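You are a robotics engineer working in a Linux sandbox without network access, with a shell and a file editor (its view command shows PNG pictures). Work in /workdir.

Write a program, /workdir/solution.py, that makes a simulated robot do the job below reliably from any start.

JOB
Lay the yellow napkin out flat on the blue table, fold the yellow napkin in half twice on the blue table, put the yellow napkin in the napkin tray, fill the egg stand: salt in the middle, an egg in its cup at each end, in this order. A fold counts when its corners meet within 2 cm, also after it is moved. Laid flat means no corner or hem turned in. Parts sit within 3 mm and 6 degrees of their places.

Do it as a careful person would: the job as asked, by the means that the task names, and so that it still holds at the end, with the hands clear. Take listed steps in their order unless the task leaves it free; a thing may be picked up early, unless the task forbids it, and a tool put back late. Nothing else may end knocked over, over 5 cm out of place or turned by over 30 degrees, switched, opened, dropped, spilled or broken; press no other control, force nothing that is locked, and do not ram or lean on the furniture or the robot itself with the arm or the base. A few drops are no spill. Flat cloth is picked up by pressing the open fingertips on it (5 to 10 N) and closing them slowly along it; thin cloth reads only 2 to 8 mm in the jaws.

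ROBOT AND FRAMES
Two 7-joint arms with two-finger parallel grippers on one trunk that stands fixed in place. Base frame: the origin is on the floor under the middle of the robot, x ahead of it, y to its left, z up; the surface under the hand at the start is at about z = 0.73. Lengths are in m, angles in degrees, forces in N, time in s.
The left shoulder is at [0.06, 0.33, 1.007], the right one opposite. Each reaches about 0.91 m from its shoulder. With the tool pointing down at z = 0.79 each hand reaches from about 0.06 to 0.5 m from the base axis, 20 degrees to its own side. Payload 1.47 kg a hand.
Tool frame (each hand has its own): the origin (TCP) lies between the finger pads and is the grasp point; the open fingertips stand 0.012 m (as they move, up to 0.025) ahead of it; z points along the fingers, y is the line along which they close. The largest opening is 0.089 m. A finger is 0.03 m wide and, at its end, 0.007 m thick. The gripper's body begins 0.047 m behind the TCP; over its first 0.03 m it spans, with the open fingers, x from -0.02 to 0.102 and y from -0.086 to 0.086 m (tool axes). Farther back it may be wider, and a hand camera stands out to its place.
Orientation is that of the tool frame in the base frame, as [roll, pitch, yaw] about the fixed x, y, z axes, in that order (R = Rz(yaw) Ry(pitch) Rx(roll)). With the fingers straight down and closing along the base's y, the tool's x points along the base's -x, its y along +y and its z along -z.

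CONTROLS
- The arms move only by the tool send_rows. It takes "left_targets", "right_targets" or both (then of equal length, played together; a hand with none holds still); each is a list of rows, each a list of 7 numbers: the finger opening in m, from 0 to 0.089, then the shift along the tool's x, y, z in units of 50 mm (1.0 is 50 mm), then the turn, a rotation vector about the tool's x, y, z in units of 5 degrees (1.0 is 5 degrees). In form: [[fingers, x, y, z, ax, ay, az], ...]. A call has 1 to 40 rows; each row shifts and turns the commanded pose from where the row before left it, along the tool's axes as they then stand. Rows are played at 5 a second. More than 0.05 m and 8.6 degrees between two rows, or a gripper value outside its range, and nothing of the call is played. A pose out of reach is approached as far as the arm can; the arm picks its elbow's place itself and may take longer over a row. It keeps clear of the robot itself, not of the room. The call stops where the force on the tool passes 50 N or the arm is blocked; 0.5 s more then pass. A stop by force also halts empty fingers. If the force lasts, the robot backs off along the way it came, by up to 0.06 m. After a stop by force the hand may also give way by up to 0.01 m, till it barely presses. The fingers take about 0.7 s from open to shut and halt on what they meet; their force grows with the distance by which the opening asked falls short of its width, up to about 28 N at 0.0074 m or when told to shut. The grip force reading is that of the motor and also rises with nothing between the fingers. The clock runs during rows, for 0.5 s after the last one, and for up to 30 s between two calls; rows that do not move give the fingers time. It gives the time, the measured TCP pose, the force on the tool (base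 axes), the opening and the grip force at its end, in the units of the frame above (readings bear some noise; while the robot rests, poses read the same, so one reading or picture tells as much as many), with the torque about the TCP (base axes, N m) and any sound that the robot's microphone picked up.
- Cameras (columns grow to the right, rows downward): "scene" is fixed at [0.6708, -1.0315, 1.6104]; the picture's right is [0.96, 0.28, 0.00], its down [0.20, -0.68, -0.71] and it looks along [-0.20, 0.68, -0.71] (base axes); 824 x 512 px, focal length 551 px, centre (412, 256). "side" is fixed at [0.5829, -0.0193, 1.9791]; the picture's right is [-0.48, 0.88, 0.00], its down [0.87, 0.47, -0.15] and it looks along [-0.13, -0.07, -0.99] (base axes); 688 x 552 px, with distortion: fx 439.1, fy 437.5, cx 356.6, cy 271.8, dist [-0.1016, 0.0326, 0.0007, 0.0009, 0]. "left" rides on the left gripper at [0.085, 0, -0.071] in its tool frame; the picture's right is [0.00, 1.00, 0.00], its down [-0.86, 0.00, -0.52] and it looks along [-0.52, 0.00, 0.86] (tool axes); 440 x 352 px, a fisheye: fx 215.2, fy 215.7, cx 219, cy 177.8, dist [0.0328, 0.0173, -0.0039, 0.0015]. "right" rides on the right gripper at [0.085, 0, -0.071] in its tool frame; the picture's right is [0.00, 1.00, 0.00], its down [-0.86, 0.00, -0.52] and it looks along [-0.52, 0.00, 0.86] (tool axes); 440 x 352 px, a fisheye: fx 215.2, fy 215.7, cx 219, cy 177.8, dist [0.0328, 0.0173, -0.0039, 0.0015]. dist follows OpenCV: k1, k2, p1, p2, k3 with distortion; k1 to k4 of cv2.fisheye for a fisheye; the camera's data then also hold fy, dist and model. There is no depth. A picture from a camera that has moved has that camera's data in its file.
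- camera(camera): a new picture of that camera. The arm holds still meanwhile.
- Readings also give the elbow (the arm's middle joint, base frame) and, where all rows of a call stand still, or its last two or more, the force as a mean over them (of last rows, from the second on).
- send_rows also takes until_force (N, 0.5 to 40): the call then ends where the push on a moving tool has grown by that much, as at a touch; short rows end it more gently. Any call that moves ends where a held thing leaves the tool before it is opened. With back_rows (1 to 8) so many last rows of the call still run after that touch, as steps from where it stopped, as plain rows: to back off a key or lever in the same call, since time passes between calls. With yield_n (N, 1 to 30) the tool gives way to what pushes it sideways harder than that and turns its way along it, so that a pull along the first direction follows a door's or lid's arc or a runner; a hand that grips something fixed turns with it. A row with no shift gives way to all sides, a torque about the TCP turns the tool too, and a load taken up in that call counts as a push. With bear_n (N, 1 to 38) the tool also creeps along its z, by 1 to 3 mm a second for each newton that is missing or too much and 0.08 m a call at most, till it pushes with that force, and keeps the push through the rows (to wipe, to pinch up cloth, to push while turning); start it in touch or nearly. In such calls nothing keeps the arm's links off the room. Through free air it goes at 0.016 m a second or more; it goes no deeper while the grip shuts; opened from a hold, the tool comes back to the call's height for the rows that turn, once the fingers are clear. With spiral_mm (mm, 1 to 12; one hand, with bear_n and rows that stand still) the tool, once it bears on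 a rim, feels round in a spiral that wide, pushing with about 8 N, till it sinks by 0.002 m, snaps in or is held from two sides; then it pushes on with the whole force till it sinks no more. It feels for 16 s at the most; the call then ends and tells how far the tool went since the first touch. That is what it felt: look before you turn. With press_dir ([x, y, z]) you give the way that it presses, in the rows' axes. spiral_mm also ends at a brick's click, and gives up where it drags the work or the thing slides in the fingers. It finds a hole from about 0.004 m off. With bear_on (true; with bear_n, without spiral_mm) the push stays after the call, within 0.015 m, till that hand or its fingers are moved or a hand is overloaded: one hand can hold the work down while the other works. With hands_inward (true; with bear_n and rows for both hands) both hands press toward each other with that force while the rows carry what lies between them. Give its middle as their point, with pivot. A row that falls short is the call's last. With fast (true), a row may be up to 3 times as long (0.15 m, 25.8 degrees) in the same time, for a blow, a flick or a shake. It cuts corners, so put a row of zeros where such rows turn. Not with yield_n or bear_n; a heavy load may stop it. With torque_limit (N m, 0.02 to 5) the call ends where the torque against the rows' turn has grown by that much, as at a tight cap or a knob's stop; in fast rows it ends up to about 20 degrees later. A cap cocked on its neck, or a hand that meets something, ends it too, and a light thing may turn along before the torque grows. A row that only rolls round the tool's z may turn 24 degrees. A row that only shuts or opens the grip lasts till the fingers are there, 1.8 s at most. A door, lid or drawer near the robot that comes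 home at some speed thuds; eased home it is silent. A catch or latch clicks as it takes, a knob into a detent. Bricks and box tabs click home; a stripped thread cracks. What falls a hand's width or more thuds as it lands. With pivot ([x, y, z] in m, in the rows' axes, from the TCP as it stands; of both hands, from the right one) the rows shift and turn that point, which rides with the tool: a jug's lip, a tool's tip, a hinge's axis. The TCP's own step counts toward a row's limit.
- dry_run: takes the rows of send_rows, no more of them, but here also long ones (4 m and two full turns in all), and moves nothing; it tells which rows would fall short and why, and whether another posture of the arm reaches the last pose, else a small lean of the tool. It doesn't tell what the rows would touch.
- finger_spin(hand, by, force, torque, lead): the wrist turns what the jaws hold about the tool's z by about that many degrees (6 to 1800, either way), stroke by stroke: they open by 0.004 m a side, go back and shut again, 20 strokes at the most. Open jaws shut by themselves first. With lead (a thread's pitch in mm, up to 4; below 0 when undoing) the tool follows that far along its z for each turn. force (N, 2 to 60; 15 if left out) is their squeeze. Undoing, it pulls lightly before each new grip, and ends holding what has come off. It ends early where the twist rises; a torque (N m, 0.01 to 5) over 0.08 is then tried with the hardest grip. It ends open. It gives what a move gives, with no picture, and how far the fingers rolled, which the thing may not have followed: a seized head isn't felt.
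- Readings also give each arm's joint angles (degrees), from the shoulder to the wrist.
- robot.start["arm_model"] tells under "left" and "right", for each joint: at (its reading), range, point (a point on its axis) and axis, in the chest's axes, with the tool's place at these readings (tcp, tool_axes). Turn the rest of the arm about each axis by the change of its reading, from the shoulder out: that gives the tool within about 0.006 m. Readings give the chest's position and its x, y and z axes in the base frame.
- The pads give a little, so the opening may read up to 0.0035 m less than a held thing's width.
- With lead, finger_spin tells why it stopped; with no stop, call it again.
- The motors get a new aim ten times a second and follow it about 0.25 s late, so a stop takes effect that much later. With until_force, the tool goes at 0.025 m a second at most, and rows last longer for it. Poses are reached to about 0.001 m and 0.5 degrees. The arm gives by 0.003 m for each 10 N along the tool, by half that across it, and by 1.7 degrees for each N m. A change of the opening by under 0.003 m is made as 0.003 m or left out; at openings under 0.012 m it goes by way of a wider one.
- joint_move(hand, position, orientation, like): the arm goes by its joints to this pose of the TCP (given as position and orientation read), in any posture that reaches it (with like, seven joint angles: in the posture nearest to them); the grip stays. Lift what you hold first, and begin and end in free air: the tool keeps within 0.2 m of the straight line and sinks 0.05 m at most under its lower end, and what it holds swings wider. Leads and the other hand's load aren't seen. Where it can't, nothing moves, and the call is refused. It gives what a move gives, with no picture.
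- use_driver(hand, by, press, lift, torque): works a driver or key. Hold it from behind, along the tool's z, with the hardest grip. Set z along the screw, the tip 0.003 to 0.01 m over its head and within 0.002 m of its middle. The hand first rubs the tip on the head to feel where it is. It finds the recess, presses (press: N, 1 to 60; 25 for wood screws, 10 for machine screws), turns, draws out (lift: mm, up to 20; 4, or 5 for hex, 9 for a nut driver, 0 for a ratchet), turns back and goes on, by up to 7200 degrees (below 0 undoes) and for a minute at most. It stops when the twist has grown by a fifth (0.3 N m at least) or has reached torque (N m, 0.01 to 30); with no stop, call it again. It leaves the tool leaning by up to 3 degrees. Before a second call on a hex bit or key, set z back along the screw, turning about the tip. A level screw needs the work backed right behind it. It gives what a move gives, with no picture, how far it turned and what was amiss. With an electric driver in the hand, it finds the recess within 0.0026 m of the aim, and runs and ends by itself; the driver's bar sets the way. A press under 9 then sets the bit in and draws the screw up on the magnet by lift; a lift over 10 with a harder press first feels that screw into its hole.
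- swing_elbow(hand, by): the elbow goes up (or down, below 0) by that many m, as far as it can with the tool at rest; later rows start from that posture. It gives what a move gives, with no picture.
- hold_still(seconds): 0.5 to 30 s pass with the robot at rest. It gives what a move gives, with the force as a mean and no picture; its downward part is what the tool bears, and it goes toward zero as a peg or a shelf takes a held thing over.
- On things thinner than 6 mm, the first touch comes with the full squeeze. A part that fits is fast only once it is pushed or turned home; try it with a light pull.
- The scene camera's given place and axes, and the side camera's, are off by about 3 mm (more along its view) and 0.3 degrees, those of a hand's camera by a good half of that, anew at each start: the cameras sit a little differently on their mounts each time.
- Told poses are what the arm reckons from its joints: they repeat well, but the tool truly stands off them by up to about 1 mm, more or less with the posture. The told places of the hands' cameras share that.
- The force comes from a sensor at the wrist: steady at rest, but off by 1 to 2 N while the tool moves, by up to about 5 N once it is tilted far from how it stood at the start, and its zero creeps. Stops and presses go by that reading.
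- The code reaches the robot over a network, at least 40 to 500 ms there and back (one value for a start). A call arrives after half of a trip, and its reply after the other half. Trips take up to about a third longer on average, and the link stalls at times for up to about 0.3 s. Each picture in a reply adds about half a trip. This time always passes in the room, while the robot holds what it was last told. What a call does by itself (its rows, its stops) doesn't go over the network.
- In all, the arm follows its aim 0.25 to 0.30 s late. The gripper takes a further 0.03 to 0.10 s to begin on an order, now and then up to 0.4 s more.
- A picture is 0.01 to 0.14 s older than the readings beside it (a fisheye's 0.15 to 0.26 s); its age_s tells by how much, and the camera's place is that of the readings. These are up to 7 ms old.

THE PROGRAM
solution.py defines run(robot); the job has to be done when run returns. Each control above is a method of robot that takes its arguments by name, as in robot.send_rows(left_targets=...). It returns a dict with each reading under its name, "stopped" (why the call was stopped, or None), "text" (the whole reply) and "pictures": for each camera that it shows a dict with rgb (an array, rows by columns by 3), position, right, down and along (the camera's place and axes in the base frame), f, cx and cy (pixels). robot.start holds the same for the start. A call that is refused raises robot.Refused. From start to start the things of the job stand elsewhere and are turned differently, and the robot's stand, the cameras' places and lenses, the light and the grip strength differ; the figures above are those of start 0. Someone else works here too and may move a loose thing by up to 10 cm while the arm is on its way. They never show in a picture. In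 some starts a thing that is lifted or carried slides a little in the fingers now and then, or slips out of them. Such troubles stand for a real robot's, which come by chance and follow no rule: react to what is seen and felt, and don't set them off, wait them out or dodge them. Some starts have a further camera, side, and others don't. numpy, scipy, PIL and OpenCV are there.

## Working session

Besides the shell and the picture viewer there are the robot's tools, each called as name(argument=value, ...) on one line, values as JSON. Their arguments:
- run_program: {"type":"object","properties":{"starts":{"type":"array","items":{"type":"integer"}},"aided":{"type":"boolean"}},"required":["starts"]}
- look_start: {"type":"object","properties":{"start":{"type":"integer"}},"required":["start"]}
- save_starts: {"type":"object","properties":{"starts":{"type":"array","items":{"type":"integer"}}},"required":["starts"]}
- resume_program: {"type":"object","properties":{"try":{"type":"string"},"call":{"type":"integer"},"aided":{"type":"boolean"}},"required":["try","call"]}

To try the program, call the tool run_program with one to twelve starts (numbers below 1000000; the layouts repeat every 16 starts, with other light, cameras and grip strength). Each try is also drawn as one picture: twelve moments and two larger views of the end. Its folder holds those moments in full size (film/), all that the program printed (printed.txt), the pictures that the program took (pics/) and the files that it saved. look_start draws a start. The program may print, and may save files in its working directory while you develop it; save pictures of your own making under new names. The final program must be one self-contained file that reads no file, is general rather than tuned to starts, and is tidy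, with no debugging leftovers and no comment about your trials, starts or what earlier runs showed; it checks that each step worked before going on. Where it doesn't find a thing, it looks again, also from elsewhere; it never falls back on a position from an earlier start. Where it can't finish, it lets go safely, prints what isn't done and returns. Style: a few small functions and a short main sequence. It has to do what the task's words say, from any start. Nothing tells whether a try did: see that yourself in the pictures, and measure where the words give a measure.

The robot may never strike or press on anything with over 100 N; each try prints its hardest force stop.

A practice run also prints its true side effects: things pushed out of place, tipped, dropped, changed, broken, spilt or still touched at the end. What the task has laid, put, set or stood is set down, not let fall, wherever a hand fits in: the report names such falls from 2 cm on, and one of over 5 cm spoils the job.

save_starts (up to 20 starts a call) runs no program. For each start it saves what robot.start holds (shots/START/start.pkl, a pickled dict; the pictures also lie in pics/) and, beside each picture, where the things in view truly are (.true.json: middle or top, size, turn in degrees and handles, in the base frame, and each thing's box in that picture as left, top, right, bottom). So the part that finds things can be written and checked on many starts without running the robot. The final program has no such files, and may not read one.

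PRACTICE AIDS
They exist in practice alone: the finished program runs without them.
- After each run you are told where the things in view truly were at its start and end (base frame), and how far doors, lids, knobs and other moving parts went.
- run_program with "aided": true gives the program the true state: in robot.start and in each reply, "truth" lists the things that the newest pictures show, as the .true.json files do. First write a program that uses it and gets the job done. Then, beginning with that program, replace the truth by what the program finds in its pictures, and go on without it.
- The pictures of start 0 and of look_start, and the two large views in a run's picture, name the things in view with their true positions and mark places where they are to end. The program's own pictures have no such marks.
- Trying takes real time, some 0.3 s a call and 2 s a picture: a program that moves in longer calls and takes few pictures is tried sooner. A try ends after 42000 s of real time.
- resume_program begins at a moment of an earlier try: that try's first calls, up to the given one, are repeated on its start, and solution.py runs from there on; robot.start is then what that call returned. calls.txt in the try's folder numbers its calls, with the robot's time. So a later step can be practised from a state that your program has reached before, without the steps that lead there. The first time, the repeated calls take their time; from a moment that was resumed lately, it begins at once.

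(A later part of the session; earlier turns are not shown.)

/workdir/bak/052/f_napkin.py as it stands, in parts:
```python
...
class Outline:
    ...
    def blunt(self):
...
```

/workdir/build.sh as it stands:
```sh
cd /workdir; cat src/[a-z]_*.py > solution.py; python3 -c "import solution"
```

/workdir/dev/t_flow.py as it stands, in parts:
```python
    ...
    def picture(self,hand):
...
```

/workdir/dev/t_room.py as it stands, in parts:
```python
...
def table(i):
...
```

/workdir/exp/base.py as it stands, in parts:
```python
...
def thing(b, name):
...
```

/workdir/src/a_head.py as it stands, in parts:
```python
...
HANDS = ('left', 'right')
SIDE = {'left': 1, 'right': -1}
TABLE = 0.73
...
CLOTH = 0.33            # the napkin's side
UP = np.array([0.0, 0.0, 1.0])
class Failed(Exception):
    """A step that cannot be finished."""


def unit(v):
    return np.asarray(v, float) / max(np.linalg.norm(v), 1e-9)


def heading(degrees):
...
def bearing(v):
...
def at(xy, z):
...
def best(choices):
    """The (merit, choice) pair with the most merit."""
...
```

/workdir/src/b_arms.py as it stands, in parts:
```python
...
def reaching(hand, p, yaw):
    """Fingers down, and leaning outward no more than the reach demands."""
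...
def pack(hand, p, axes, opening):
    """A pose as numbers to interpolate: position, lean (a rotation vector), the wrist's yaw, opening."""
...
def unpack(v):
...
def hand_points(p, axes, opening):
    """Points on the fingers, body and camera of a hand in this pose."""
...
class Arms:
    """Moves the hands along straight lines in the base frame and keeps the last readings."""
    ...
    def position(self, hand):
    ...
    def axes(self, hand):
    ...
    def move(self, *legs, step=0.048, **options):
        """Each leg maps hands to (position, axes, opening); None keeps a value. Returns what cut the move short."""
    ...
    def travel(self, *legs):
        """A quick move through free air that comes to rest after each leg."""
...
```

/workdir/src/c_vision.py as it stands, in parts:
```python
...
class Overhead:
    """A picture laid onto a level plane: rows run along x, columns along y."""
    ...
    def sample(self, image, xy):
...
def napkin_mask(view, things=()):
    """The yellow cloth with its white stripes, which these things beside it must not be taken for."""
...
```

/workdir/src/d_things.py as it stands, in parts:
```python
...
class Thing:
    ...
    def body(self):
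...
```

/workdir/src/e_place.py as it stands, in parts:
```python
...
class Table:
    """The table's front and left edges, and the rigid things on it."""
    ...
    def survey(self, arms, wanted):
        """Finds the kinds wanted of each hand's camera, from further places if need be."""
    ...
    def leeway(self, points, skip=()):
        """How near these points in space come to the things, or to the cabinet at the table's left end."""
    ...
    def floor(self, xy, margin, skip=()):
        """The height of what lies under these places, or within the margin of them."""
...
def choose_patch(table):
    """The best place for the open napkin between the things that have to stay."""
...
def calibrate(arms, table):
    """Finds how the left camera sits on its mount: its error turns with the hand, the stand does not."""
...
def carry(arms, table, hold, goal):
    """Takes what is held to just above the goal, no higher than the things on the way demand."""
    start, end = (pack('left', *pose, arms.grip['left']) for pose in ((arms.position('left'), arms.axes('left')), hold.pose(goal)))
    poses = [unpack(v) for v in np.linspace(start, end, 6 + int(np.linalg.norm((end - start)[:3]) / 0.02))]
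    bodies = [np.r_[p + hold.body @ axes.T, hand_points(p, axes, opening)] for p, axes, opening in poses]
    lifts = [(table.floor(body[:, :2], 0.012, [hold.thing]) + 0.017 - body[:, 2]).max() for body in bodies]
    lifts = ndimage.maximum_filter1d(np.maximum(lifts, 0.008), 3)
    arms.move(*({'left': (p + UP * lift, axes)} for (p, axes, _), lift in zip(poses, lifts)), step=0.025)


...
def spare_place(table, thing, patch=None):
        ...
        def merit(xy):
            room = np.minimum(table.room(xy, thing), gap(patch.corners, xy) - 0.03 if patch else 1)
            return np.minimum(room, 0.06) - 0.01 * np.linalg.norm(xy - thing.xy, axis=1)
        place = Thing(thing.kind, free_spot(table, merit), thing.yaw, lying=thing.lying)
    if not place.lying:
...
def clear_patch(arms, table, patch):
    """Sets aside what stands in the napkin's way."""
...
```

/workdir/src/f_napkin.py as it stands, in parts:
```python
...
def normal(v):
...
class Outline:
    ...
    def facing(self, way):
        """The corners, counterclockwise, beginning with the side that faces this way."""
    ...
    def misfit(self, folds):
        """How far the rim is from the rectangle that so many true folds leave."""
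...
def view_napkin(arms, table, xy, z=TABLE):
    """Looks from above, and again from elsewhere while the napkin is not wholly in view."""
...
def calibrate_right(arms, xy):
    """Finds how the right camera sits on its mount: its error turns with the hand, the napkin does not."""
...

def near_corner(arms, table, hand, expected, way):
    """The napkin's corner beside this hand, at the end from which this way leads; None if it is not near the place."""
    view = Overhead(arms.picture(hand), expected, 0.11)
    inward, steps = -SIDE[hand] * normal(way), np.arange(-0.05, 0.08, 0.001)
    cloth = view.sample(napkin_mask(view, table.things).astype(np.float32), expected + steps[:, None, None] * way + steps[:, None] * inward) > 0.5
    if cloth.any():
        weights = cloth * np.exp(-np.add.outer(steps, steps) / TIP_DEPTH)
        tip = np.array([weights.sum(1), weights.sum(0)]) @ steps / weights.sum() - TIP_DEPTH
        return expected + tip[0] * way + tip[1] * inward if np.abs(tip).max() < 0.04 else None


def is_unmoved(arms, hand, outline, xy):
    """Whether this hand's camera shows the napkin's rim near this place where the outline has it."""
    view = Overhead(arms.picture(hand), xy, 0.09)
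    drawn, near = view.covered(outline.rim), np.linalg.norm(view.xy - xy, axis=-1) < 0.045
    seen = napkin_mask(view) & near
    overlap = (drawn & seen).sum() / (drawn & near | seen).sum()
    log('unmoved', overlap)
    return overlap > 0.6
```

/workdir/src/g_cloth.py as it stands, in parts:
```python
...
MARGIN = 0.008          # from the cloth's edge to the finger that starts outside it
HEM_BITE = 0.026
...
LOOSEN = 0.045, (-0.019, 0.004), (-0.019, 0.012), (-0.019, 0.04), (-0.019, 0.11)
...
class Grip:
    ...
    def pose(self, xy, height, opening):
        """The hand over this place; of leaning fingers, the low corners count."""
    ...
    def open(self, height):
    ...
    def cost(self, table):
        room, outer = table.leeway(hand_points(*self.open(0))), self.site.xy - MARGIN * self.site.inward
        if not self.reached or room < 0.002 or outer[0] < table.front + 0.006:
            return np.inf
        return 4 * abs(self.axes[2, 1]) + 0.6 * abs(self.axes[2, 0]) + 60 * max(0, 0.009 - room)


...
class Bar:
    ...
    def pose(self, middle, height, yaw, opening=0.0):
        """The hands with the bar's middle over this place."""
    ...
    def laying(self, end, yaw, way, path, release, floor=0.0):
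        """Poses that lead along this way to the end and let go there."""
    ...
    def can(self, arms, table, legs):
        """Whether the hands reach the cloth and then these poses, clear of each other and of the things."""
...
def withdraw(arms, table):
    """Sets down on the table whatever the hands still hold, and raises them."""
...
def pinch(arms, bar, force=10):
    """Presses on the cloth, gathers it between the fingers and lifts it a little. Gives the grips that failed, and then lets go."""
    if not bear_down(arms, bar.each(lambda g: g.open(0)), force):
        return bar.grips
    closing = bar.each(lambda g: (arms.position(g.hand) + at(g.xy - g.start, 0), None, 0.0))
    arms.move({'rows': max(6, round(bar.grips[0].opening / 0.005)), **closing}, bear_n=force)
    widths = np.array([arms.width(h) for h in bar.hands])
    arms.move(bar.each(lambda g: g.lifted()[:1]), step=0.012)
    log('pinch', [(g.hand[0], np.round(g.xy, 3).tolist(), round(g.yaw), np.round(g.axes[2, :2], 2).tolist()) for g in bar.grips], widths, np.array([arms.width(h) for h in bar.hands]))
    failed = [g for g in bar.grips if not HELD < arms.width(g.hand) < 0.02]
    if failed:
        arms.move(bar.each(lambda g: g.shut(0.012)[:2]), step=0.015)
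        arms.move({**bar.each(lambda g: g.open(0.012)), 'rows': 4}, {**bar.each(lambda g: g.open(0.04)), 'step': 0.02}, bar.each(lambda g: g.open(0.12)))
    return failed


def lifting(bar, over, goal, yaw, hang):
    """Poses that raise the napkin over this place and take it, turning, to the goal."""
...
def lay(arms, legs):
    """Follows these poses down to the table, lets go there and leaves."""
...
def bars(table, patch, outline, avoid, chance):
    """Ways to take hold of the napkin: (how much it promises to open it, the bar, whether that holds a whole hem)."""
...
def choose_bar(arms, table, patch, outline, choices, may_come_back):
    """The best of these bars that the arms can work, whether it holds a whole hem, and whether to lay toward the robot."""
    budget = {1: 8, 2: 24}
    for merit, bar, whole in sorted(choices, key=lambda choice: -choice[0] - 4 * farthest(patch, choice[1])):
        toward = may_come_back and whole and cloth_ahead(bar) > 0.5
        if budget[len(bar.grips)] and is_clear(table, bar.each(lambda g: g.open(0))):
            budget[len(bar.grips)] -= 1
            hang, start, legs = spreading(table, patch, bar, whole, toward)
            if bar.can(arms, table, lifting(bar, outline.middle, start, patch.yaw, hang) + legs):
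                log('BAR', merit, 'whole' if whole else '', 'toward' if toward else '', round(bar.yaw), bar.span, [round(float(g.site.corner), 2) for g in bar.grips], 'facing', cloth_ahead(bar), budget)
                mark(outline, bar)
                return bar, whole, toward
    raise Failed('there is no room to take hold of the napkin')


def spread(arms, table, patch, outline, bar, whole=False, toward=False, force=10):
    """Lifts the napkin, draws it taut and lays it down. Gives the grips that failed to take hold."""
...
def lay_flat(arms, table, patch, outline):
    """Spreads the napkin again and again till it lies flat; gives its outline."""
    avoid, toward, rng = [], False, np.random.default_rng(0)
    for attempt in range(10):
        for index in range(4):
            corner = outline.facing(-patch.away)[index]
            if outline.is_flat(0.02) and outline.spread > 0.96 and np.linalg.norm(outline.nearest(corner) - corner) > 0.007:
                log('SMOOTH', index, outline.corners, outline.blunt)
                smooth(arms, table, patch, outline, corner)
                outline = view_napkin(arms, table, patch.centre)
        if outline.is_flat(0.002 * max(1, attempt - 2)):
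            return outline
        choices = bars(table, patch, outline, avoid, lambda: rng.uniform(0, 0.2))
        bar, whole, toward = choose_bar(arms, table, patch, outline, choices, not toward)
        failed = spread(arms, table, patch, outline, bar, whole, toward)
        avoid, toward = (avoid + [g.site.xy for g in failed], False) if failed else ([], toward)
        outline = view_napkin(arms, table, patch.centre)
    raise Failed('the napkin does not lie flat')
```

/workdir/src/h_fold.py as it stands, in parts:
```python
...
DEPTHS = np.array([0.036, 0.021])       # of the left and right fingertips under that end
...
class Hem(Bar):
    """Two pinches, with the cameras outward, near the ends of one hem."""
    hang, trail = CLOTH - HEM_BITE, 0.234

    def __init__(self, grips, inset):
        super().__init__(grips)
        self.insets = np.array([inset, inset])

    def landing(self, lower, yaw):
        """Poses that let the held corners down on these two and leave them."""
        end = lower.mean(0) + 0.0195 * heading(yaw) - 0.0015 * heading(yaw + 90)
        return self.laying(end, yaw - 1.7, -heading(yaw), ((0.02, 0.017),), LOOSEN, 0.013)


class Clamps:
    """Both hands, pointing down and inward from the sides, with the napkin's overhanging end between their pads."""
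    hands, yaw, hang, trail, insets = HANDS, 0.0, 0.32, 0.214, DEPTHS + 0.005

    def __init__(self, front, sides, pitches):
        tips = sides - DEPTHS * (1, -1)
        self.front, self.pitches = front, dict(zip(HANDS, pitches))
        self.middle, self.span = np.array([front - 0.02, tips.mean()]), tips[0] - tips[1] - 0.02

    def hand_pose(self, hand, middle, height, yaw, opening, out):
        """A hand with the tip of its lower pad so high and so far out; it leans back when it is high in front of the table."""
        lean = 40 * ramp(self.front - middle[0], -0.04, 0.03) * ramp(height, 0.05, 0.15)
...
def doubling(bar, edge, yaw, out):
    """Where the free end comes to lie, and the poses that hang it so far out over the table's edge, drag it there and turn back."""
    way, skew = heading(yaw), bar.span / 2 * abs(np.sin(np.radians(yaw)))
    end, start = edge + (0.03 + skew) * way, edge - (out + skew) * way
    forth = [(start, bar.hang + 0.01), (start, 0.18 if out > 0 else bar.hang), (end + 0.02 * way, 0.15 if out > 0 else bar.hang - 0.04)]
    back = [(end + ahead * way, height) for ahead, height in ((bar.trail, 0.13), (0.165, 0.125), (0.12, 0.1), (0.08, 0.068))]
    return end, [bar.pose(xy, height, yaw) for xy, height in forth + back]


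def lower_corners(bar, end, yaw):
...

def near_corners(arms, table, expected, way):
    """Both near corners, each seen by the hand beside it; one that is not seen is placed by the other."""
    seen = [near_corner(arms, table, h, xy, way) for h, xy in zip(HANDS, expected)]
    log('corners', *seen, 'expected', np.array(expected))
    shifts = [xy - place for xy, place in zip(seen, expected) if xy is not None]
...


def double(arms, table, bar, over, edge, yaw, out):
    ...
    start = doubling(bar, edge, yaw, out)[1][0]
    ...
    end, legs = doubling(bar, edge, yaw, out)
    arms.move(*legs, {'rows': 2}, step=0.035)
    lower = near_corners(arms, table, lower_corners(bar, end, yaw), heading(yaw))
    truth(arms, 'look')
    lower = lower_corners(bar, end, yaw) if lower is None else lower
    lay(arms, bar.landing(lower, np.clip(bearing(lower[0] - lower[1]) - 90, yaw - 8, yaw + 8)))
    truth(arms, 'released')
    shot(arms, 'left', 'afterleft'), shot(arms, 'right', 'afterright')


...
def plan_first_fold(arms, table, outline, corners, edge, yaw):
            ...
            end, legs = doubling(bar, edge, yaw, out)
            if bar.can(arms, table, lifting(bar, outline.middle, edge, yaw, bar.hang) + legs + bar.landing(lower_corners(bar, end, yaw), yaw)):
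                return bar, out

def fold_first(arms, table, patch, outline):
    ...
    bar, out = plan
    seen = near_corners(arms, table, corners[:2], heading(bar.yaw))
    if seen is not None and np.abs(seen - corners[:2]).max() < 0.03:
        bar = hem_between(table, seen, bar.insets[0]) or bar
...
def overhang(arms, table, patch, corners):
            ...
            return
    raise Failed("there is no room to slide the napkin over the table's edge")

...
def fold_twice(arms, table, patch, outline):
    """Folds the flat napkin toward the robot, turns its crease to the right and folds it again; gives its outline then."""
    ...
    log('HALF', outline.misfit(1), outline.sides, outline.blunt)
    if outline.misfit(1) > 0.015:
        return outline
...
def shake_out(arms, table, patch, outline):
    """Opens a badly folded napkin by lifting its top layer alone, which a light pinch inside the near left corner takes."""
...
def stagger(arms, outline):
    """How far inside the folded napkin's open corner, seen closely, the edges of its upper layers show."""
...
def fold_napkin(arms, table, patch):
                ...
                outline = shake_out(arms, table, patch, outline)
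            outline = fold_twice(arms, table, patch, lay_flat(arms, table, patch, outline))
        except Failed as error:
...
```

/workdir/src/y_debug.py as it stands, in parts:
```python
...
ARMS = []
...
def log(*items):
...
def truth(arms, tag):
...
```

```bash
cd /workdir; grep -v "changed by as much" runs/058_start157/log.txt | head -40 | cut -c1-220; cat runs/058_start157/printed.txt | head; cat dev/t_flow.py
```

```text
  10.3 rim salt 0 0.873 [-2.4804, -2.7716]
  15.2 rim salt 0 0.884 [2.8633, 0.2172]
  15.2 lens [-0.1086, -1.4317, 0.0]
  15.2 PATCH [0.553, -0.173] 0 front 0.368 tray [0.6887, -0.506] 10.927
  19.3 seen 1 egg [0.4826, -0.0745] 0.730  0 0.970 err [-0.4, -0.5]
  23.4 still 0.948 [-0.3018, 0.3472]
  29.4 picked egg 0.041 16.300 [-0.0005, -0.0002, -0.0003]
  38.7 lower egg [0.0, 0.0, 0.0] [0.8372, -0.5672, 0.0992] 0.041
  50.9 seen 2 cup [0.5831, 0.0059] 0.730  0 0.885 err [0.1, -0.1]
  54.4 still 0.639 [-0.7511, 0.4297]
  60.2 picked cup 0.052 27.000 [-0.0003, -0.0006, 0.0003]
  67.2 lower cup [0.0, 0.0, 0.0] [0.6278, -0.5264, 0.0] 0.052
  79.5 seen 3 salt [0.4165, -0.0906] 0.730  0 0.677 err [-0.5, 0.4]
  83.7 still 0.563 [0.8872, -0.2701]
  89.4 picked salt 0.031 16.500 [0.0005, -0.0004, -0.0004]
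  93.1 STOP stopped in row 14 (left hand): the held thing left the tool
 104.9 seen 4 salt [0.3517, -0.0148] 0.730 lying 89 0.525 err [-41.3, 220.2]
 108.5 seen 5 salt [0.3449, -0.0126] 0.730  0 0.571 err [-48.1, 222.4]
 112.5 still 0.115 [18.0987, -16.2641]
 116.2 seen 6 salt [0.3222, -0.0166] 0.730 lying 184 0.481 err [-70.8, 218.4]
 119.4 seen 7 salt [0.3397, -0.0165] 0.730  0 0.462 err [-53.3, 218.5]
 122.9 seen 8 salt [0.3215, -0.0178] 0.730 lying 179 0.490 err [-71.5, 217.2]
 126.5 seen 9 salt [0.3395, -0.0188] 0.730  0 0.464 err [-53.5, 216.2]
 136.1 WOUND right [143.0, -11.0, -122.0, 91.0, -9.0, 84.0, 111.0] [15.0, 0.0, 0.0, 110.0, 0.0, 70.0, 105.0] [0.0002, -0.0001, 0.0001]
 139.7 UNWOUND right [19.0, 6.0, -4.0, 91.0, 1.0, 83.0, 104.0]
 139.7 view 10 0.192 [0.072, 0.221, 0.138, 0.199] [3.0, 14.0, 13.0, 30.0] own=[[0.666, -0.26, 0.731], [0.593, -0.302, 0.73], [0.58, -0.207, 0.731], [0.685, -0.146, 0.731]] top=0.79 open=0.18
 139.7 quad [[0.5735, -0.2753], [0.6361, -0.3102], [0.7333, -0.1121], [0.5999, -0.0781]]
 139.7 joints [43, -20, -9, 122, -3, 78, 125] [19, 6, -4, 91, 1, 83, 104]
 148.2 lens right [-1.0, 0.375, 0.0] 0.999
 159.2 view 11 0.193 [0.069, 0.22, 0.14, 0.202] [1.0, 14.0, 14.0, 31.0] own=[[0.666, -0.26, 0.731], [0.593, -0.302, 0.73], [0.58, -0.207, 0.731], [0.685, -0.146, 0.731]] top=0.79 open=0.18
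 159.2 quad [[0.5743, -0.2773], [0.6356, -0.3091], [0.7333, -0.112], [0.5977, -0.0765]]
 159.2 joints [43, -20, -9, 121, -3, 78, 125] [-30, 9, 49, 91, -7, 83, 109]
 159.2 BAR 0.736   -16 0.153 [0.0, 0.0] facing 0.014 {1: 8, 2: 23}
 175.9 pinch [('l', [0.638, -0.131], -3, [-0.26, 0.0]), ('r', [0.595, -0.278], -185, [0.0, 0.0])] [0.0024, 0.0024] [0.0024, 0.0024]
 182.7 stretched 0.200 [0.0024, 0.0024]
 187.7 tips [[0.7033, -0.0727, 0.7388], [0.7033, -0.2727, 0.7361]] [0.0024, 0.0024]
 187.7 forces [-0.1, -1.4, -0.1] [-0.5, 0.9, 0.9] [0.04, -0.02, 0.0] [0.01, -0.04, 0.0] [0.0004, 0.0002, -0.0005] [0.0005, 0.0003, 0.0011]
 189.3 opened [0.0002, 0.0, 0.0009] [-0.0, -0.0003, 0.0003] [-0.2, -0.2, -0.1] [-0.7, -0.1, 0.6]
 196.0 view 12 0.608 [0.337, 0.326, 0.15, 0.392] [17.0, 53.0, 16.0, 85.0] own=[[0.508, -0.28, 0.731], [0.727, -0.306, 0.734], [0.612, -0.126, 0.736], [0.647, -0.049, 0.731]] top=0.763 open=0.57
 196.0 quad [[0.4916, -0.2825], [0.8165, -0.3708], [0.738, -0.054], [0.6578, 0.073]]
Starting on the napkin again: the napkin does not lie flat
The napkin is not done: the napkin is not folded neatly
The egg stand is not done: the salt is not in its place in the egg stand
"""napkin flow offline on painted rectangles, for layouts given as args"""
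import sys,os,time,glob,traceback
sys.path[:0]=['/workdir','/workdir/dev']
os.makedirs('/tmp/fk',exist_ok=True); os.chdir('/tmp/fk')
import numpy as np,cv2
from fake import Fake
from util import load
from synth import paint
import solution as S, t_room
S.peek=S.shot=S.truth=S.mark=S.note=S.note_close=lambda *a:0
S.calibrate=S.clear_patch=S.fill_stand=lambda *a:0
over=S.overhang; f1,f2=S.fold_first,S.fold_second
lay,slide,tow,nudge,doubling,nc,spread=S.lay,S.slide,S.tow,S.nudge,S.doubling,S.near_corners,S.spread
if os.environ.get('REDO'):
    ft=S.fold_twice
    def once(*a):
        o=ft(*a)
        if not N.get('redone'): N['redone']=1; o.blunt[0]=.02
        return o
    S.fold_twice=once
if os.environ.get('EARS'):
    lf=S.lay_flat
    def ears(arms,table,patch,o):
        o=lf(arms,table,patch,o)
        for c in o.corners: S.smooth(arms,table,patch,o,c); S.log('SMOOTHED',c,[arms.position(h) for h in S.HANDS])
        return o
    S.lay_flat=ears
for i in map(int,sys.argv[1:]):
    os.system('rm -f /tmp/fk/*'); S.ARMS.clear()
    robot=Fake(i,[]); tab=t_room.table(i); patch=S.choose_patch(tab)
    tab.things=[t for t in tab.things if t.kind in S.BLOCKS or S.gap(patch.corners,t.xy)>.06]; tab.survey=lambda *a:0
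    N=dict(c=patch.centre.copy(),size=[.31,.33],yaw=patch.yaw,mode='')
    def picture(self,hand):
        base=dict(robot.start['pictures'][hand]); A=self.axes(hand)
        base.update(position=self.position(hand)+A@[.085,0,-.071],right=A@[0,1,0],down=A@[-.856,0,-.517],along=A@[-.517,0,.856],rgb=np.full((352,440,3),(125,160,195),np.uint8))
        base['hue']=S.table_hue(base); p=paint(base,N['c'],N['size'],N['yaw']); self.state['pictures']={hand:p}; return p
    S.Arms.picture=picture
    def mylay(arms,legs):
        lay(arms,legs)
        if N['mode']=='': N.update(size=[.33,.33],c=patch.centre.copy(),yaw=patch.yaw)
        if N['mode']=='stow': N.update(c=tab.one('tray').xy+(.03,0),yaw=tab.one('tray').yaw+8)
    def myslide(arms,table,o,way,centre,spins):
        s=slide(arms,table,o,way,centre,spins); N.update(c=centre.copy(),yaw=N['yaw']+s)
        N['c'][0]+=max(0,table.front+.02-S.box(N['c'],N['size'],N['yaw'])[:,0].min()); return s
    def mynudge(arms,table,o,yaw,goal,spin,*a):
        ok=nudge(arms,table,o,yaw,goal,spin,*a)
        if ok: N.update(c=goal.copy(),yaw=N['yaw']+spin)
        return ok
    def mydoubling(bar,edge,yaw,out):
        end,legs=doubling(bar,edge,yaw,out); N['next']=dict(c=end+.0825*S.heading(yaw),size=[.165,.33 if bar.span>.2 else .165],yaw=yaw); return end,legs
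    def mync(arms,t,e,w):
        if arms.width('left')<.01: N.update(N['next'])
        return nc(arms,t,e,w)
    S.fold_first=lambda *a:(N.update(mode='fold'),f1(*a))[1]
    S.fold_second=lambda *a:(N.update(mode='fold'),f2(*a))[1]
    def myover(arms,table,p,o):
        over(arms,table,p,o); e,_=S.choose_lane(table,p,.3,[0]); N.update(c=e+(.165-S.OVERHANG+.001,0),yaw=-90)
    S.overhang=myover; S.front_edge=lambda v,r:r
    S.tow=lambda *a:(N.update(mode='stow'),tow(*a))[1]
    S.spread=lambda *a,**k:(N.update(mode=''),spread(*a,**k))[1]
    S.lay,S.slide,S.nudge,S.doubling,S.near_corners=mylay,myslide,mynudge,mydoubling,mync
    T=S.Table; S.Table=lambda arms:tab
    t=time.time(); S.run(robot); S.Table=T
    print('== layout',i,round(time.time()-t,1),'s',flush=True)
    os.system("grep -E '%s' log.txt | cut -c1-%d"%(os.environ.get('G','BAR|FOLD|OVERH|Failed|SLIDE|STOW|File|HALF|QUARTER|TRAY|NUDGE|LINE|BLOCKED'),int(os.environ.get('W',200))))
```

```bash
cd /workdir; cp -r src bak/059src; python3 - <<'E'
import re
def sub(f,a,b):
    s=open('src/'+f).read(); assert s.count(a)==1,(f,a,s.count(a)); open('src/'+f,'w').write(s.replace(a,b))
# fold 1 path
sub('h_fold.py','''    hang, trail = CLOTH - HEM_BITE, 0.234
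''','''    hang, back = CLOTH - HEM_BITE, ((0.234, 0.13), (0.177, 0.135))
''')
sub('h_fold.py','''        self.insets = np.array([inset, inset])

    def landing(self, lower, yaw):
        """Poses that let the held corners down on these two and leave them."""
        end = lower.mean(0) + 0.0195 * heading(yaw) - 0.0015 * heading(yaw + 90)
        return self.laying(end, yaw - 1.7, -heading(yaw), ((0.02, 0.017),), LOOSEN, 0.013)
''','''        self.insets, self.steps = np.array([inset, inset]), (self.arching, self.landing)

    def arching(self, lower, yaw):
        """Poses that bring the held corners toward these two, high enough for the lower half not to be pushed."""
        middle = lower.mean(0) - 0.0015 * heading(yaw + 90)
        return [self.pose(middle + ahead * heading(yaw), height, yaw) for ahead, height in ((0.12, 0.128), (0.075, 0.1))]

    def landing(self, lower, yaw):
        """Poses that let the held corners down on these two and leave them."""
        end = lower.mean(0) + 0.0225 * heading(yaw) - 0.0015 * heading(yaw + 90)
        return self.laying(end, yaw, -heading(yaw), ((0.014, 0.037),), LOOSEN, 0.013)
''')
sub('h_fold.py','''    hands, yaw, hang, trail, insets = HANDS, 0.0, 0.32, 0.214, DEPTHS + 0.005
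''','''    hands, yaw, insets = HANDS, 0.0, DEPTHS + 0.005
    hang, back = 0.32, ((0.214, 0.13), (0.165, 0.125), (0.12, 0.1), (0.08, 0.068))
''')
sub('h_fold.py','''        self.front, self.pitches = front, dict(zip(HANDS, pitches))
''','''        self.front, self.pitches, self.steps = front, dict(zip(HANDS, pitches)), (self.landing,)
''')
sub('h_fold.py','''    back = [(end + ahead * way, height) for ahead, height in ((bar.trail, 0.13), (0.165, 0.125), (0.12, 0.1), (0.08, 0.068))]
''','''    back = [(end + ahead * way, height) for ahead, height in bar.back]
''')
sub('h_fold.py','''def near_corners(arms, table, expected, way):
    """Both near corners, each seen by the hand beside it; one that is not seen is placed by the other."""
    seen = [near_corner(arms, table, h, xy, way) for h, xy in zip(HANDS, expected)]
''','''def near_corners(arms, table, expected, way, within):
    """Both near corners, each seen by the hand beside it; one that is not seen is placed by the other."""
    seen = [near_corner(arms, table, h, xy, way, within) for h, xy in zip(HANDS, expected)]
''')
sub('h_fold.py','''    arms.move(*legs, {'rows': 2}, step=0.035)
    lower = near_corners(arms, table, lower_corners(bar, end, yaw), heading(yaw))
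    truth(arms, 'look')
    lower = lower_corners(bar, end, yaw) if lower is None else lower
    lay(arms, bar.landing(lower, np.clip(bearing(lower[0] - lower[1]) - 90, yaw - 8, yaw + 8)))
''','''    lower, aim = lower_corners(bar, end, yaw), yaw
    for step in bar.steps:
        arms.move(*legs, {'rows': 2}, step=0.035)
        seen = near_corners(arms, table, lower, heading(aim), 0.04 if step == bar.landing else 0.06)
        truth(arms, 'look' if step == bar.landing else 'early')
        lower = lower if seen is None else seen
        aim = np.clip(bearing(lower[0] - lower[1]) - 90, yaw - 9, yaw + 9)
        legs = step(lower, aim)
    lay(arms, legs)
''')
sub('h_fold.py','''            if bar.can(arms, table, lifting(bar, outline.middle, edge, yaw, bar.hang) + legs + bar.landing(lower_corners(bar, end, yaw), yaw)):
''','''            legs += [leg for step in bar.steps for leg in step(lower_corners(bar, end, yaw), yaw)]
            if bar.can(arms, table, lifting(bar, outline.middle, edge, yaw, bar.hang) + legs):
''')
sub('h_fold.py','''    seen = near_corners(arms, table, corners[:2], heading(bar.yaw))
''','''    seen = near_corners(arms, table, corners[:2], heading(bar.yaw), 0.04)
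''')
sub('f_napkin.py','''def near_corner(arms, table, hand, expected, way):
    """The napkin's corner beside this hand, at the end from which this way leads; None if it is not near the place."""
    view = Overhead(arms.picture(hand), expected, 0.11)
    inward, steps = -SIDE[hand] * normal(way), np.arange(-0.05, 0.08, 0.001)
''','''def near_corner(arms, table, hand, expected, way, within):
    """The napkin's corner beside this hand, at the end from which this way leads; None if it is not so near the place."""
    view = Overhead(arms.picture(hand), expected, within + 0.07)
    inward, steps = -SIDE[hand] * normal(way), np.arange(-within - 0.01, within + 0.04, 0.001)
''')
sub('f_napkin.py','if np.abs(tip).max() < 0.04 else None','if np.abs(tip).max() < within else None')
# curl
sub('f_napkin.py','''def is_unmoved(''','''def curl(arms, left, right):
    """How high the near hem, between these corners, stands at its right end: from beyond, a raised hem seems to lie nearer."""
    along, slants, depths = unit(left - right), [], []
    band = right + np.arange(0, 0.11, 0.001)[:, None, None] * along + np.arange(-0.025, 0.025, 0.001)[:, None] * normal(along)
    for beyond in (0, 0.2):
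        p = at(right + 0.068 * along - beyond * normal(along), 0.876)
        arms.travel({'right': (p, reaching('right', p, bearing(along) - 360), 0.02)}, {})
        view = Overhead(arms.picture('right'), right + 0.04 * along, 0.11)
        depths.append(view.sample(napkin_mask(view).astype(np.float32), band).sum(1) / 1000)
        slants.append((right - view.lens[:2]) @ normal(along) / (view.lens[2] - TABLE))
    heights = ndimage.median_filter((depths[1] - depths[0]) / (slants[1] - slants[0]), 5)
    log('curl', np.round(heights[:60:2] * 1000).astype(int), np.percentile(heights, 15))
    return heights[4:32].max() - np.clip(np.percentile(heights, 15), -0.0035, 0.0035)


def is_unmoved(''')
sub('g_cloth.py','''    raise Failed('the napkin does not lie flat')
''','''    raise Failed('the napkin does not lie flat')


def lay_out(arms, table, patch, outline):
    """Lays the napkin flat, and anew from another hem while its near right corner is curled; gives its outline."""
    for hem in (slice(0, 2), slice(1, 3)):
        outline = lay_flat(arms, table, patch, outline)
        corners = outline.facing(-patch.away)
        height = curl(arms, *corners[:2])
        log('CURL', height)
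        truth(arms, 'curl')
        if height < 0.0045:
            return outline
        choices = [(merit - 10 * np.linalg.norm(bar.middle - corners[hem].mean(0)), bar, whole)
                   for merit, bar, whole in bars(table, patch, outline, [], lambda: 0) if whole]
        with contextlib.suppress(NoRoom):
            spread(arms, table, patch, outline, *choose_bar(arms, table, patch, outline, choices, False))
        outline = view_napkin(arms, table, patch.centre)
    return lay_flat(arms, table, patch, outline)
''')
sub('g_cloth.py',"raise Failed('there is no room to take hold of the napkin')","raise NoRoom('there is no room to take hold of the napkin')")
sub('a_head.py','''    """A step that cannot be finished."""
''','''    """A step that cannot be finished."""


class NoRoom(Failed):
    """A step that is not begun, since the hands cannot get at it."""
''')
s=open('src/h_fold.py').read(); s=s.replace('raise Failed("there is no room','raise NoRoom("there is no room').replace("raise Failed('there is no room","raise NoRoom('there is no room"); open('src/h_fold.py','w').write(s)
sub('h_fold.py','fold_twice(arms, table, patch, lay_flat(arms, table, patch, outline))','fold_twice(arms, table, patch, lay_out(arms, table, patch, outline))')
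sub('g_cloth.py',"max(6, round(bar.grips[0].opening / 0.005))","round(bar.grips[0].opening / 0.005)")
sub('g_cloth.py','''        room, outer = table.leeway(hand_points(*self.open(0))), self.site.xy - MARGIN * self.site.inward
''','''        outer = self.site.xy - MARGIN * self.site.inward
        room = table.leeway(np.r_[hand_points(*self.open(0)), np.linspace(at(outer, TABLE), at(self.xy, TABLE), 8)])
''')
# carry
sub('e_place.py','''    """Takes what is held to just above the goal, no higher than the things on the way demand."""
    start, end = (pack('left', *pose, arms.grip['left']) for pose in ((arms.position('left'), arms.axes('left')), hold.pose(goal)))
    poses = [unpack(v) for v in np.linspace(start, end, 6 + int(np.linalg.norm((end - start)[:3]) / 0.02))]
    bodies = [np.r_[p + hold.body @ axes.T, hand_points(p, axes, opening)] for p, axes, opening in poses]
    lifts = [(table.floor(body[:, :2], 0.012, [hold.thing]) + 0.017 - body[:, 2]).max() for body in bodies]
    lifts = ndimage.maximum_filter1d(np.maximum(lifts, 0.008), 3)
    arms.move(*({'left': (p + UP * lift, axes)} for (p, axes, _), lift in zip(poses, lifts)), step=0.025)
''','''    """Takes what is held to just above the goal, away from the table's edge and no higher than the things on the way demand."""
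    start, end = (pack('left', *pose, arms.grip['left']) for pose in ((arms.position('left'), arms.axes('left')), hold.pose(goal)))
    length = np.linalg.norm((end - start)[:3])

    def route(bow):
        way = np.linspace(start, end, 6 + int(length / 0.017))
        way[:, 0] += bow * length * np.sin(np.linspace(0, np.pi, len(way)))
        poses = [unpack(v) for v in way]
        bodies = [np.r_[p + hold.body @ axes.T, hand_points(p, axes, opening)] for p, axes, opening in poses]
        lifts = [(table.floor(body[:, :2], 0.012, [hold.thing]) + 0.017 - body[:, 2]).max() for body in bodies]
        lifts = ndimage.maximum_filter1d(np.maximum(lifts, 0.008), 3)
        risk = np.mean(lifts + np.abs(way[:, 0] - np.clip(way[:, 0], table.front + 0.12, table.front + 0.2)))
        return -risk - 0.01 * bow, [{'left': (p + UP * lift, axes)} for (p, axes, _), lift in zip(poses, lifts)]
    arms.move(*best(map(route, (0, 0.12, 0.25)))[1], step=0.025)
''')
sub('e_place.py','''            return np.minimum(room, 0.06) - 0.01 * np.linalg.norm(xy - thing.xy, axis=1)
''','''            return np.minimum(room, 0.06) + 0.05 * np.minimum(xy[:, 0] - table.front, 0.1) - 0.01 * np.linalg.norm(xy - thing.xy, axis=1)
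''')
E
grep -n "def fold_napkin" -A24 src/h_fold.py; python3 dev/sum.py 058 | cut -c1-200 | head -60
```

```text
343:def fold_napkin(arms, table, patch):
344-    """Lays the napkin flat and folds it twice, anew while the folds are not true; gives its outline."""
345-    outline = view_napkin(arms, table, patch.centre)
346-    for attempt, slack in enumerate((0.0155, 0.0165, 0.018, 0.021, 0.025)):
347-        try:
348-            if attempt and min(outline.misfit(1), outline.misfit(2)) < 0.035:
349-                outline = shake_out(arms, table, patch, outline)
350-            outline = fold_twice(arms, table, patch, lay_out(arms, table, patch, outline))
351-        except Failed as error:
352-            print(f'Starting on the napkin again: {error}')
353-            withdraw(arms, table)
354-            outline = view_napkin(arms, table, patch.centre)
355-        log('QUARTER', outline.misfit(2), outline.sides, outline.blunt)
356-        flaw = outline.misfit(2) + 0.7 * stagger(arms, outline) if outline.misfit(2) < 0.03 else 1  # debug
357-        log('FLAW', flaw, slack)
358-        if flaw < slack:
359-            return outline
360-        if arms.state['time'] > 1100: break  # debug
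361-    raise Failed('the napkin is not folded neatly')
362-
363-
364-# ---------------------------------------------------------------- stowing
365-
366-TRAY_FLOOR = 0.233
367-TOW_BITE = 0.04
144   bbWssF H11 >oG80 Q16=9 f21@376
      bubbbsF H13 >oG80 Q13=27 f16@644
       stowed:28 wall:28 wall:29 end:29 end:29
145   bbWsF H7 >oG80 Q12=15 f17@268
      bubWbWWbss>F H8 >oG80 Q10=20 f24@623
      bubWss>F H6 >oG80 Q8=33 f16@868
       stowed:23 wall:23 wall:24 end:24 end:24
147   bbWs>F H9 >oG80G80 Q148 f1000@349
      bbbbbbbbbb Q130 f1000@663
      bbbWssWssF H14 >oG80 Q5=22 f10@958
       stowed:23 end:159 end:159
148   bbbWWsssF H10 >oG80 Q5=12 f10@394
       stowed:13 wall:13 wall:11 end:11! end:11
149   bbbF H9 >oG80 Q9=14 f15@282
       stowed:15 wall:15 wall:13 end:13 end:13
151   bbbssbss>F H6 >oG80G80G80 Q8=20 f8@422
       stowed:11 wall:11 wall:13 end:13 end:13
152   bbssWssWsssF H15  Q180 f1000@294
      bubsbssWsWF H11 >oG80 Q17=49 f23@603
      bubWsWsWsWsWssF H9 >oG80 Q9=23 f23@1024
      bubbbW>F H12 >oG80 Q9=36 f27@1279
       end:36 end:36
154   bbWssbs>F H9 >oG80 Q27=40 f32@355
      bubbsF H12 >oG80 Q66 f1000@572
      bbbbb!bbs>F H9 >oG80 Q16=34 f16@928
       stowed:26 wall:26 wall:26 end:26! end:26
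155   bbWsF H11 >oG80 Q14=12 f19@332
      bubbbW!LbbWss>F H12 >oG80 Q24=37 f30@709
      bubWss>F H8 >oG80 Q9=35 f18@972
      bubbs>F H13 >oG80 Q9=18 f17@1224
       stowed:15 wall:15 wall:15 end:15 end:15
156   bbWsWsbsF H8 >oG80 Q9=33 f26@340
      bubbF H14 >oG80 Q30 f1000@515
      buWbbbF H7 >oG80 Q4=11 f7@765
       stowed:10 wall:10 wall:12 end:12 end:12
157   !bbs>F H10 >oG80 Q12=16 f18@416
      bubWbWLbss>F H9 >oG80 Q14=33 f23@840
      bubWsssbsbsbbWWWb Q168 f1000@1286
       end:451 end:451
159   bbWs>F H12 >oG80 Q23=23 f33@338
      bubbWWs>F H19  Q184 f1000@571
      bubsF H18  Q183 f1000@671
      bubbbbbsF H13 >oG80 Q14=39 f28@990
      bubbbssbs>F H17  Q174 f1000@1262
       end:328 end:329
```

```bash
cd /workdir; python3 - <<'E'
def sub(f,a,b):
    s=open('src/'+f).read(); assert s.count(a)==1,(f,a,s.count(a)); open('src/'+f,'w').write(s.replace(a,b))
s=open('src/h_fold.py').read()
i=s.index('def fold_napkin'); j=s.index('# ---------------------------------------------------------------- stowing')
s=s[:i]+'''def is_neat(arms, outline):
    """Whether the napkin looks truly folded twice, by its outline and by the edges of its layers."""
    log('QUARTER', outline.misfit(2), outline.sides, outline.blunt)
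    flaw = outline.misfit(2) + (0.7 * stagger(arms, outline) if outline.misfit(2) < 0.03 else 0)
    log('FLAW', flaw, 0.0235)
    return flaw < 0.0235


def fold_anew(arms, table, patch, outline):
    """Opens the napkin, however it lies, lays it flat and folds it twice, as far as that works; gives its outline."""
    try:
        if min(outline.misfit(1), outline.misfit(2)) < 0.035:
            outline = shake_out(arms, table, patch, outline)
        return fold_twice(arms, table, patch, lay_out(arms, table, patch, outline))
    except Failed as error:
        print(f'The folding is broken off: {error}')
        withdraw(arms, table)
        return view_napkin(arms, table, patch.centre)


def fold_napkin(arms, table, patch):
    """Folds the napkin, and anew while the folds are not true; gives its outline."""
    outline = view_napkin(arms, table, patch.centre)
    for attempt in range(3):
        outline = fold_anew(arms, table, patch, outline)
        if is_neat(arms, outline):
            return outline
    if outline.misfit(2) > 0.035:
        raise Failed('the napkin is not folded')
    print('The napkin is folded twice, but its corners may not meet within 2 cm.')
    return outline


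'''+s[j:]
open('src/h_fold.py','w').write(s)
sub('h_fold.py','if outline.misfit(1) > 0.015:','if outline.misfit(1) > 0.018:')
E
cat > exp/e60.py <<'E'


def run(robot):
    global view_napkin
    arms = Arms(robot)
    ARMS.append(arms)
    plain = view_napkin

    class Late(Exception):
        pass

    def capped(arms, *a):
        outline = plain(arms, *a)
        if arms.state['time'] > 800 or arms.state['time'] > 660 and min(outline.misfit(1), outline.misfit(2)) > 0.05:
            raise Late('late')
        return outline
    view_napkin = capped
    try:
        table = Table(arms)
        calibrate(arms, table)
        patch = choose_patch(table)
        log('PATCH', patch.centre, patch.yaw, 'front', table.front)
        clear_patch(arms, table, patch)
        calibrate_right(arms, view_napkin(arms, table, patch.centre).middle)
        table.survey(arms, {'right': ['tray']})
        outline = view_napkin(arms, table, patch.centre)
        while arms.state['time'] < 560:
            outline = fold_anew(arms, table, patch, outline)
            is_neat(arms, outline)
    except Exception:
        import traceback
        log(*traceback.format_exc().split('\n')[-6:])
    view_napkin = plain
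    truth(arms, 'end')
E
sed -i 's/def mync(arms,t,e,w):/def mync(arms,t,e,w,x):/; s/return nc(arms,t,e,w)/return nc(arms,t,e,w,x)/' dev/t_flow.py
python3 - <<'E'
s=open('/workdir/dev/t_flow.py').read()
s=s.replace("o.blunt[0]=.02","o.blunt[0]=.026")
s=s.replace("for i in map(int,sys.argv[1:]):","""if os.environ.get('CURL'):
    cu=S.curl
    S.curl=lambda *a:(S.log('CURL real',cu(*a)),.01)[1]
for i in map(int,sys.argv[1:]):""")
open('/workdir/dev/t_flow.py','w').write(s)
E
sh build.sh; CURL=1 REDO=1 W=190 G='FOLD|Failed|File|FLAW|STOW|CURL|BAR|corners|Error' python3 dev/t_flow.py 0 4
```

```text
== layout 0 7.4 s
  10.6 BAR 6.441 whole toward 0 0.299 [1.0, 1.0] facing 1.000 {1: 8, 2: 23}
  38.4 CURL real 0.001
  38.4 CURL 0.010
  38.4 BAR 5.932 whole  0 0.298 [1.0, 1.0] facing 1.000 {1: 8, 2: 23}
  66.6 CURL real 0.001
  66.6 CURL 0.010
  66.6 BAR 4.023 whole  0 0.298 [1.0, 1.0] facing 1.000 {1: 8, 2: 23}
  92.4 corners [0.2899, -0.0249] [0.2901, -0.3553] expected [[0.289, -0.024], [0.2894, -0.355]]
  92.4 FOLD out 0.040 lane [0.27, -0.19] 0 span 0.294
 108.6 corners [0.3001, -0.0254] [0.2997, -0.355] expected [[0.3, -0.0123], [0.3, -0.3677]]
 110.4 corners [0.3001, -0.0253] [0.2996, -0.355] expected [[0.3001, -0.0254], [0.2997, -0.355]]
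 145.8 FOLD out 0.080 {'left': 48, 'right': 55} [0.25, -0.197] span 0.084
 166.2 corners [0.2997, -0.1147] [0.2998, -0.2793] expected [[0.3, -0.118], [0.3, -0.261]]
 180.4 FLAW 0.026 0.024
 180.4 BAR -0.000   0 0.000 [0.0] facing 1.000 {1: 7, 2: 24}
 207.4 UNFOLD 0.163 0.163
 211.6 CURL real 0.001
 211.6 CURL 0.010
 211.6 BAR 5.932 whole  0 0.298 [1.0, 1.0] facing 1.000 {1: 8, 2: 23}
 239.8 CURL real 0.001
 239.8 CURL 0.010
 239.8 BAR 4.023 whole  0 0.298 [1.0, 1.0] facing 1.000 {1: 8, 2: 23}
 265.6 corners [0.2899, -0.0249] [0.2901, -0.3553] expected [[0.289, -0.024], [0.2894, -0.355]]
 265.6 FOLD out 0.040 lane [0.27, -0.19] 0 span 0.294
 281.8 corners [0.3001, -0.0254] [0.2997, -0.355] expected [[0.3, -0.0123], [0.3, -0.3677]]
 283.6 corners [0.3001, -0.0253] [0.2996, -0.355] expected [[0.3001, -0.0254], [0.2997, -0.355]]
 319.0 FOLD out 0.080 {'left': 48, 'right': 55} [0.25, -0.197] span 0.084
 339.4 corners [0.2997, -0.1147] [0.2998, -0.2793] expected [[0.3, -0.118], [0.3, -0.261]]
 353.6 FLAW 0.002 0.024
 367.4 STOW tray [0.43, -0.536] -84.000 cost 11.084 yaws -118.907 -128.973 final 45.027
== layout 4 9.6 s
  10.6 BAR 6.441 whole toward 0 0.299 [1.0, 1.0] facing 1.000 {1: 8, 2: 23}
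  39.0 CURL real 0.001
  39.0 CURL 0.010
  39.0 BAR 5.932 whole  0 0.298 [1.0, 1.0] facing 1.000 {1: 8, 2: 23}
  67.2 CURL real 0.001
  67.2 CURL 0.010
  67.2 BAR 4.023 whole  0 0.298 [1.0, 1.0] facing 1.000 {1: 8, 2: 23}
  93.0 corners [0.4399, 0.0601] [0.4401, -0.2703] expected [[0.439, 0.061], [0.4394, -0.27]]
  93.0 FOLD out 0.040 lane [0.42, -0.105] 0 span 0.294
 109.2 corners [0.4501, 0.0596] [0.4497, -0.27] expected [[0.45, 0.0727], [0.45, -0.2827]]
 111.0 corners [0.4501, 0.0597] [0.4496, -0.27] expected [[0.4501, 0.0596], [0.4497, -0.27]]
 146.2 FOLD out 0.080 {'left': 48, 'right': 55} [0.4, -0.112] span 0.084
 166.6 corners [0.4497, -0.0297] [0.4498, -0.1943] expected [[0.45, -0.033], [0.45, -0.176]]
 180.8 FLAW 0.026 0.024
 180.8 BAR -0.000   0 0.000 [0.0] facing 1.000 {1: 7, 2: 24}
 207.0 UNFOLD 0.163 0.163
 211.2 CURL real 0.001
 211.2 CURL 0.010
 211.2 BAR 5.932 whole  0 0.298 [1.0, 1.0] facing 1.000 {1: 8, 2: 23}
 239.4 CURL real 0.001
 239.4 CURL 0.010
 239.4 BAR 4.023 whole  0 0.298 [1.0, 1.0] facing 1.000 {1: 8, 2: 23}
 265.2 corners [0.4399, 0.0601] [0.4401, -0.2703] expected [[0.439, 0.061], [0.4394, -0.27]]
 265.2 FOLD out 0.040 lane [0.42, -0.105] 0 span 0.294
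 281.4 corners [0.4501, 0.0596] [0.4497, -0.27] expected [[0.45, 0.0727], [0.45, -0.2827]]
 283.2 corners [0.4501, 0.0597] [0.4496, -0.27] expected [[0.4501, 0.0596], [0.4497, -0.27]]
 318.4 FOLD out 0.080 {'left': 48, 'right': 55} [0.4, -0.112] span 0.084
 338.8 corners [0.4497, -0.0297] [0.4498, -0.1943] expected [[0.45, -0.033], [0.45, -0.176]]
 353.0 FLAW 0.002 0.024
 364.4 STOW tray [0.714, -0.423] -76.000 cost 42.190 yaws -67.219 -31.115 final 44.885
```

```bash
cd /workdir; cp -r src bak/060; sh x.sh exp/e60.py; cat x.sh; tail -5 solution.py
```

```text
cat src/[a-y]_*.py "$@" > solution.py; python3 -c "import solution"
    except Exception:
        import traceback
        log(*traceback.format_exc().split('\n')[-6:])
    view_napkin = plain
    truth(arms, 'end')
```

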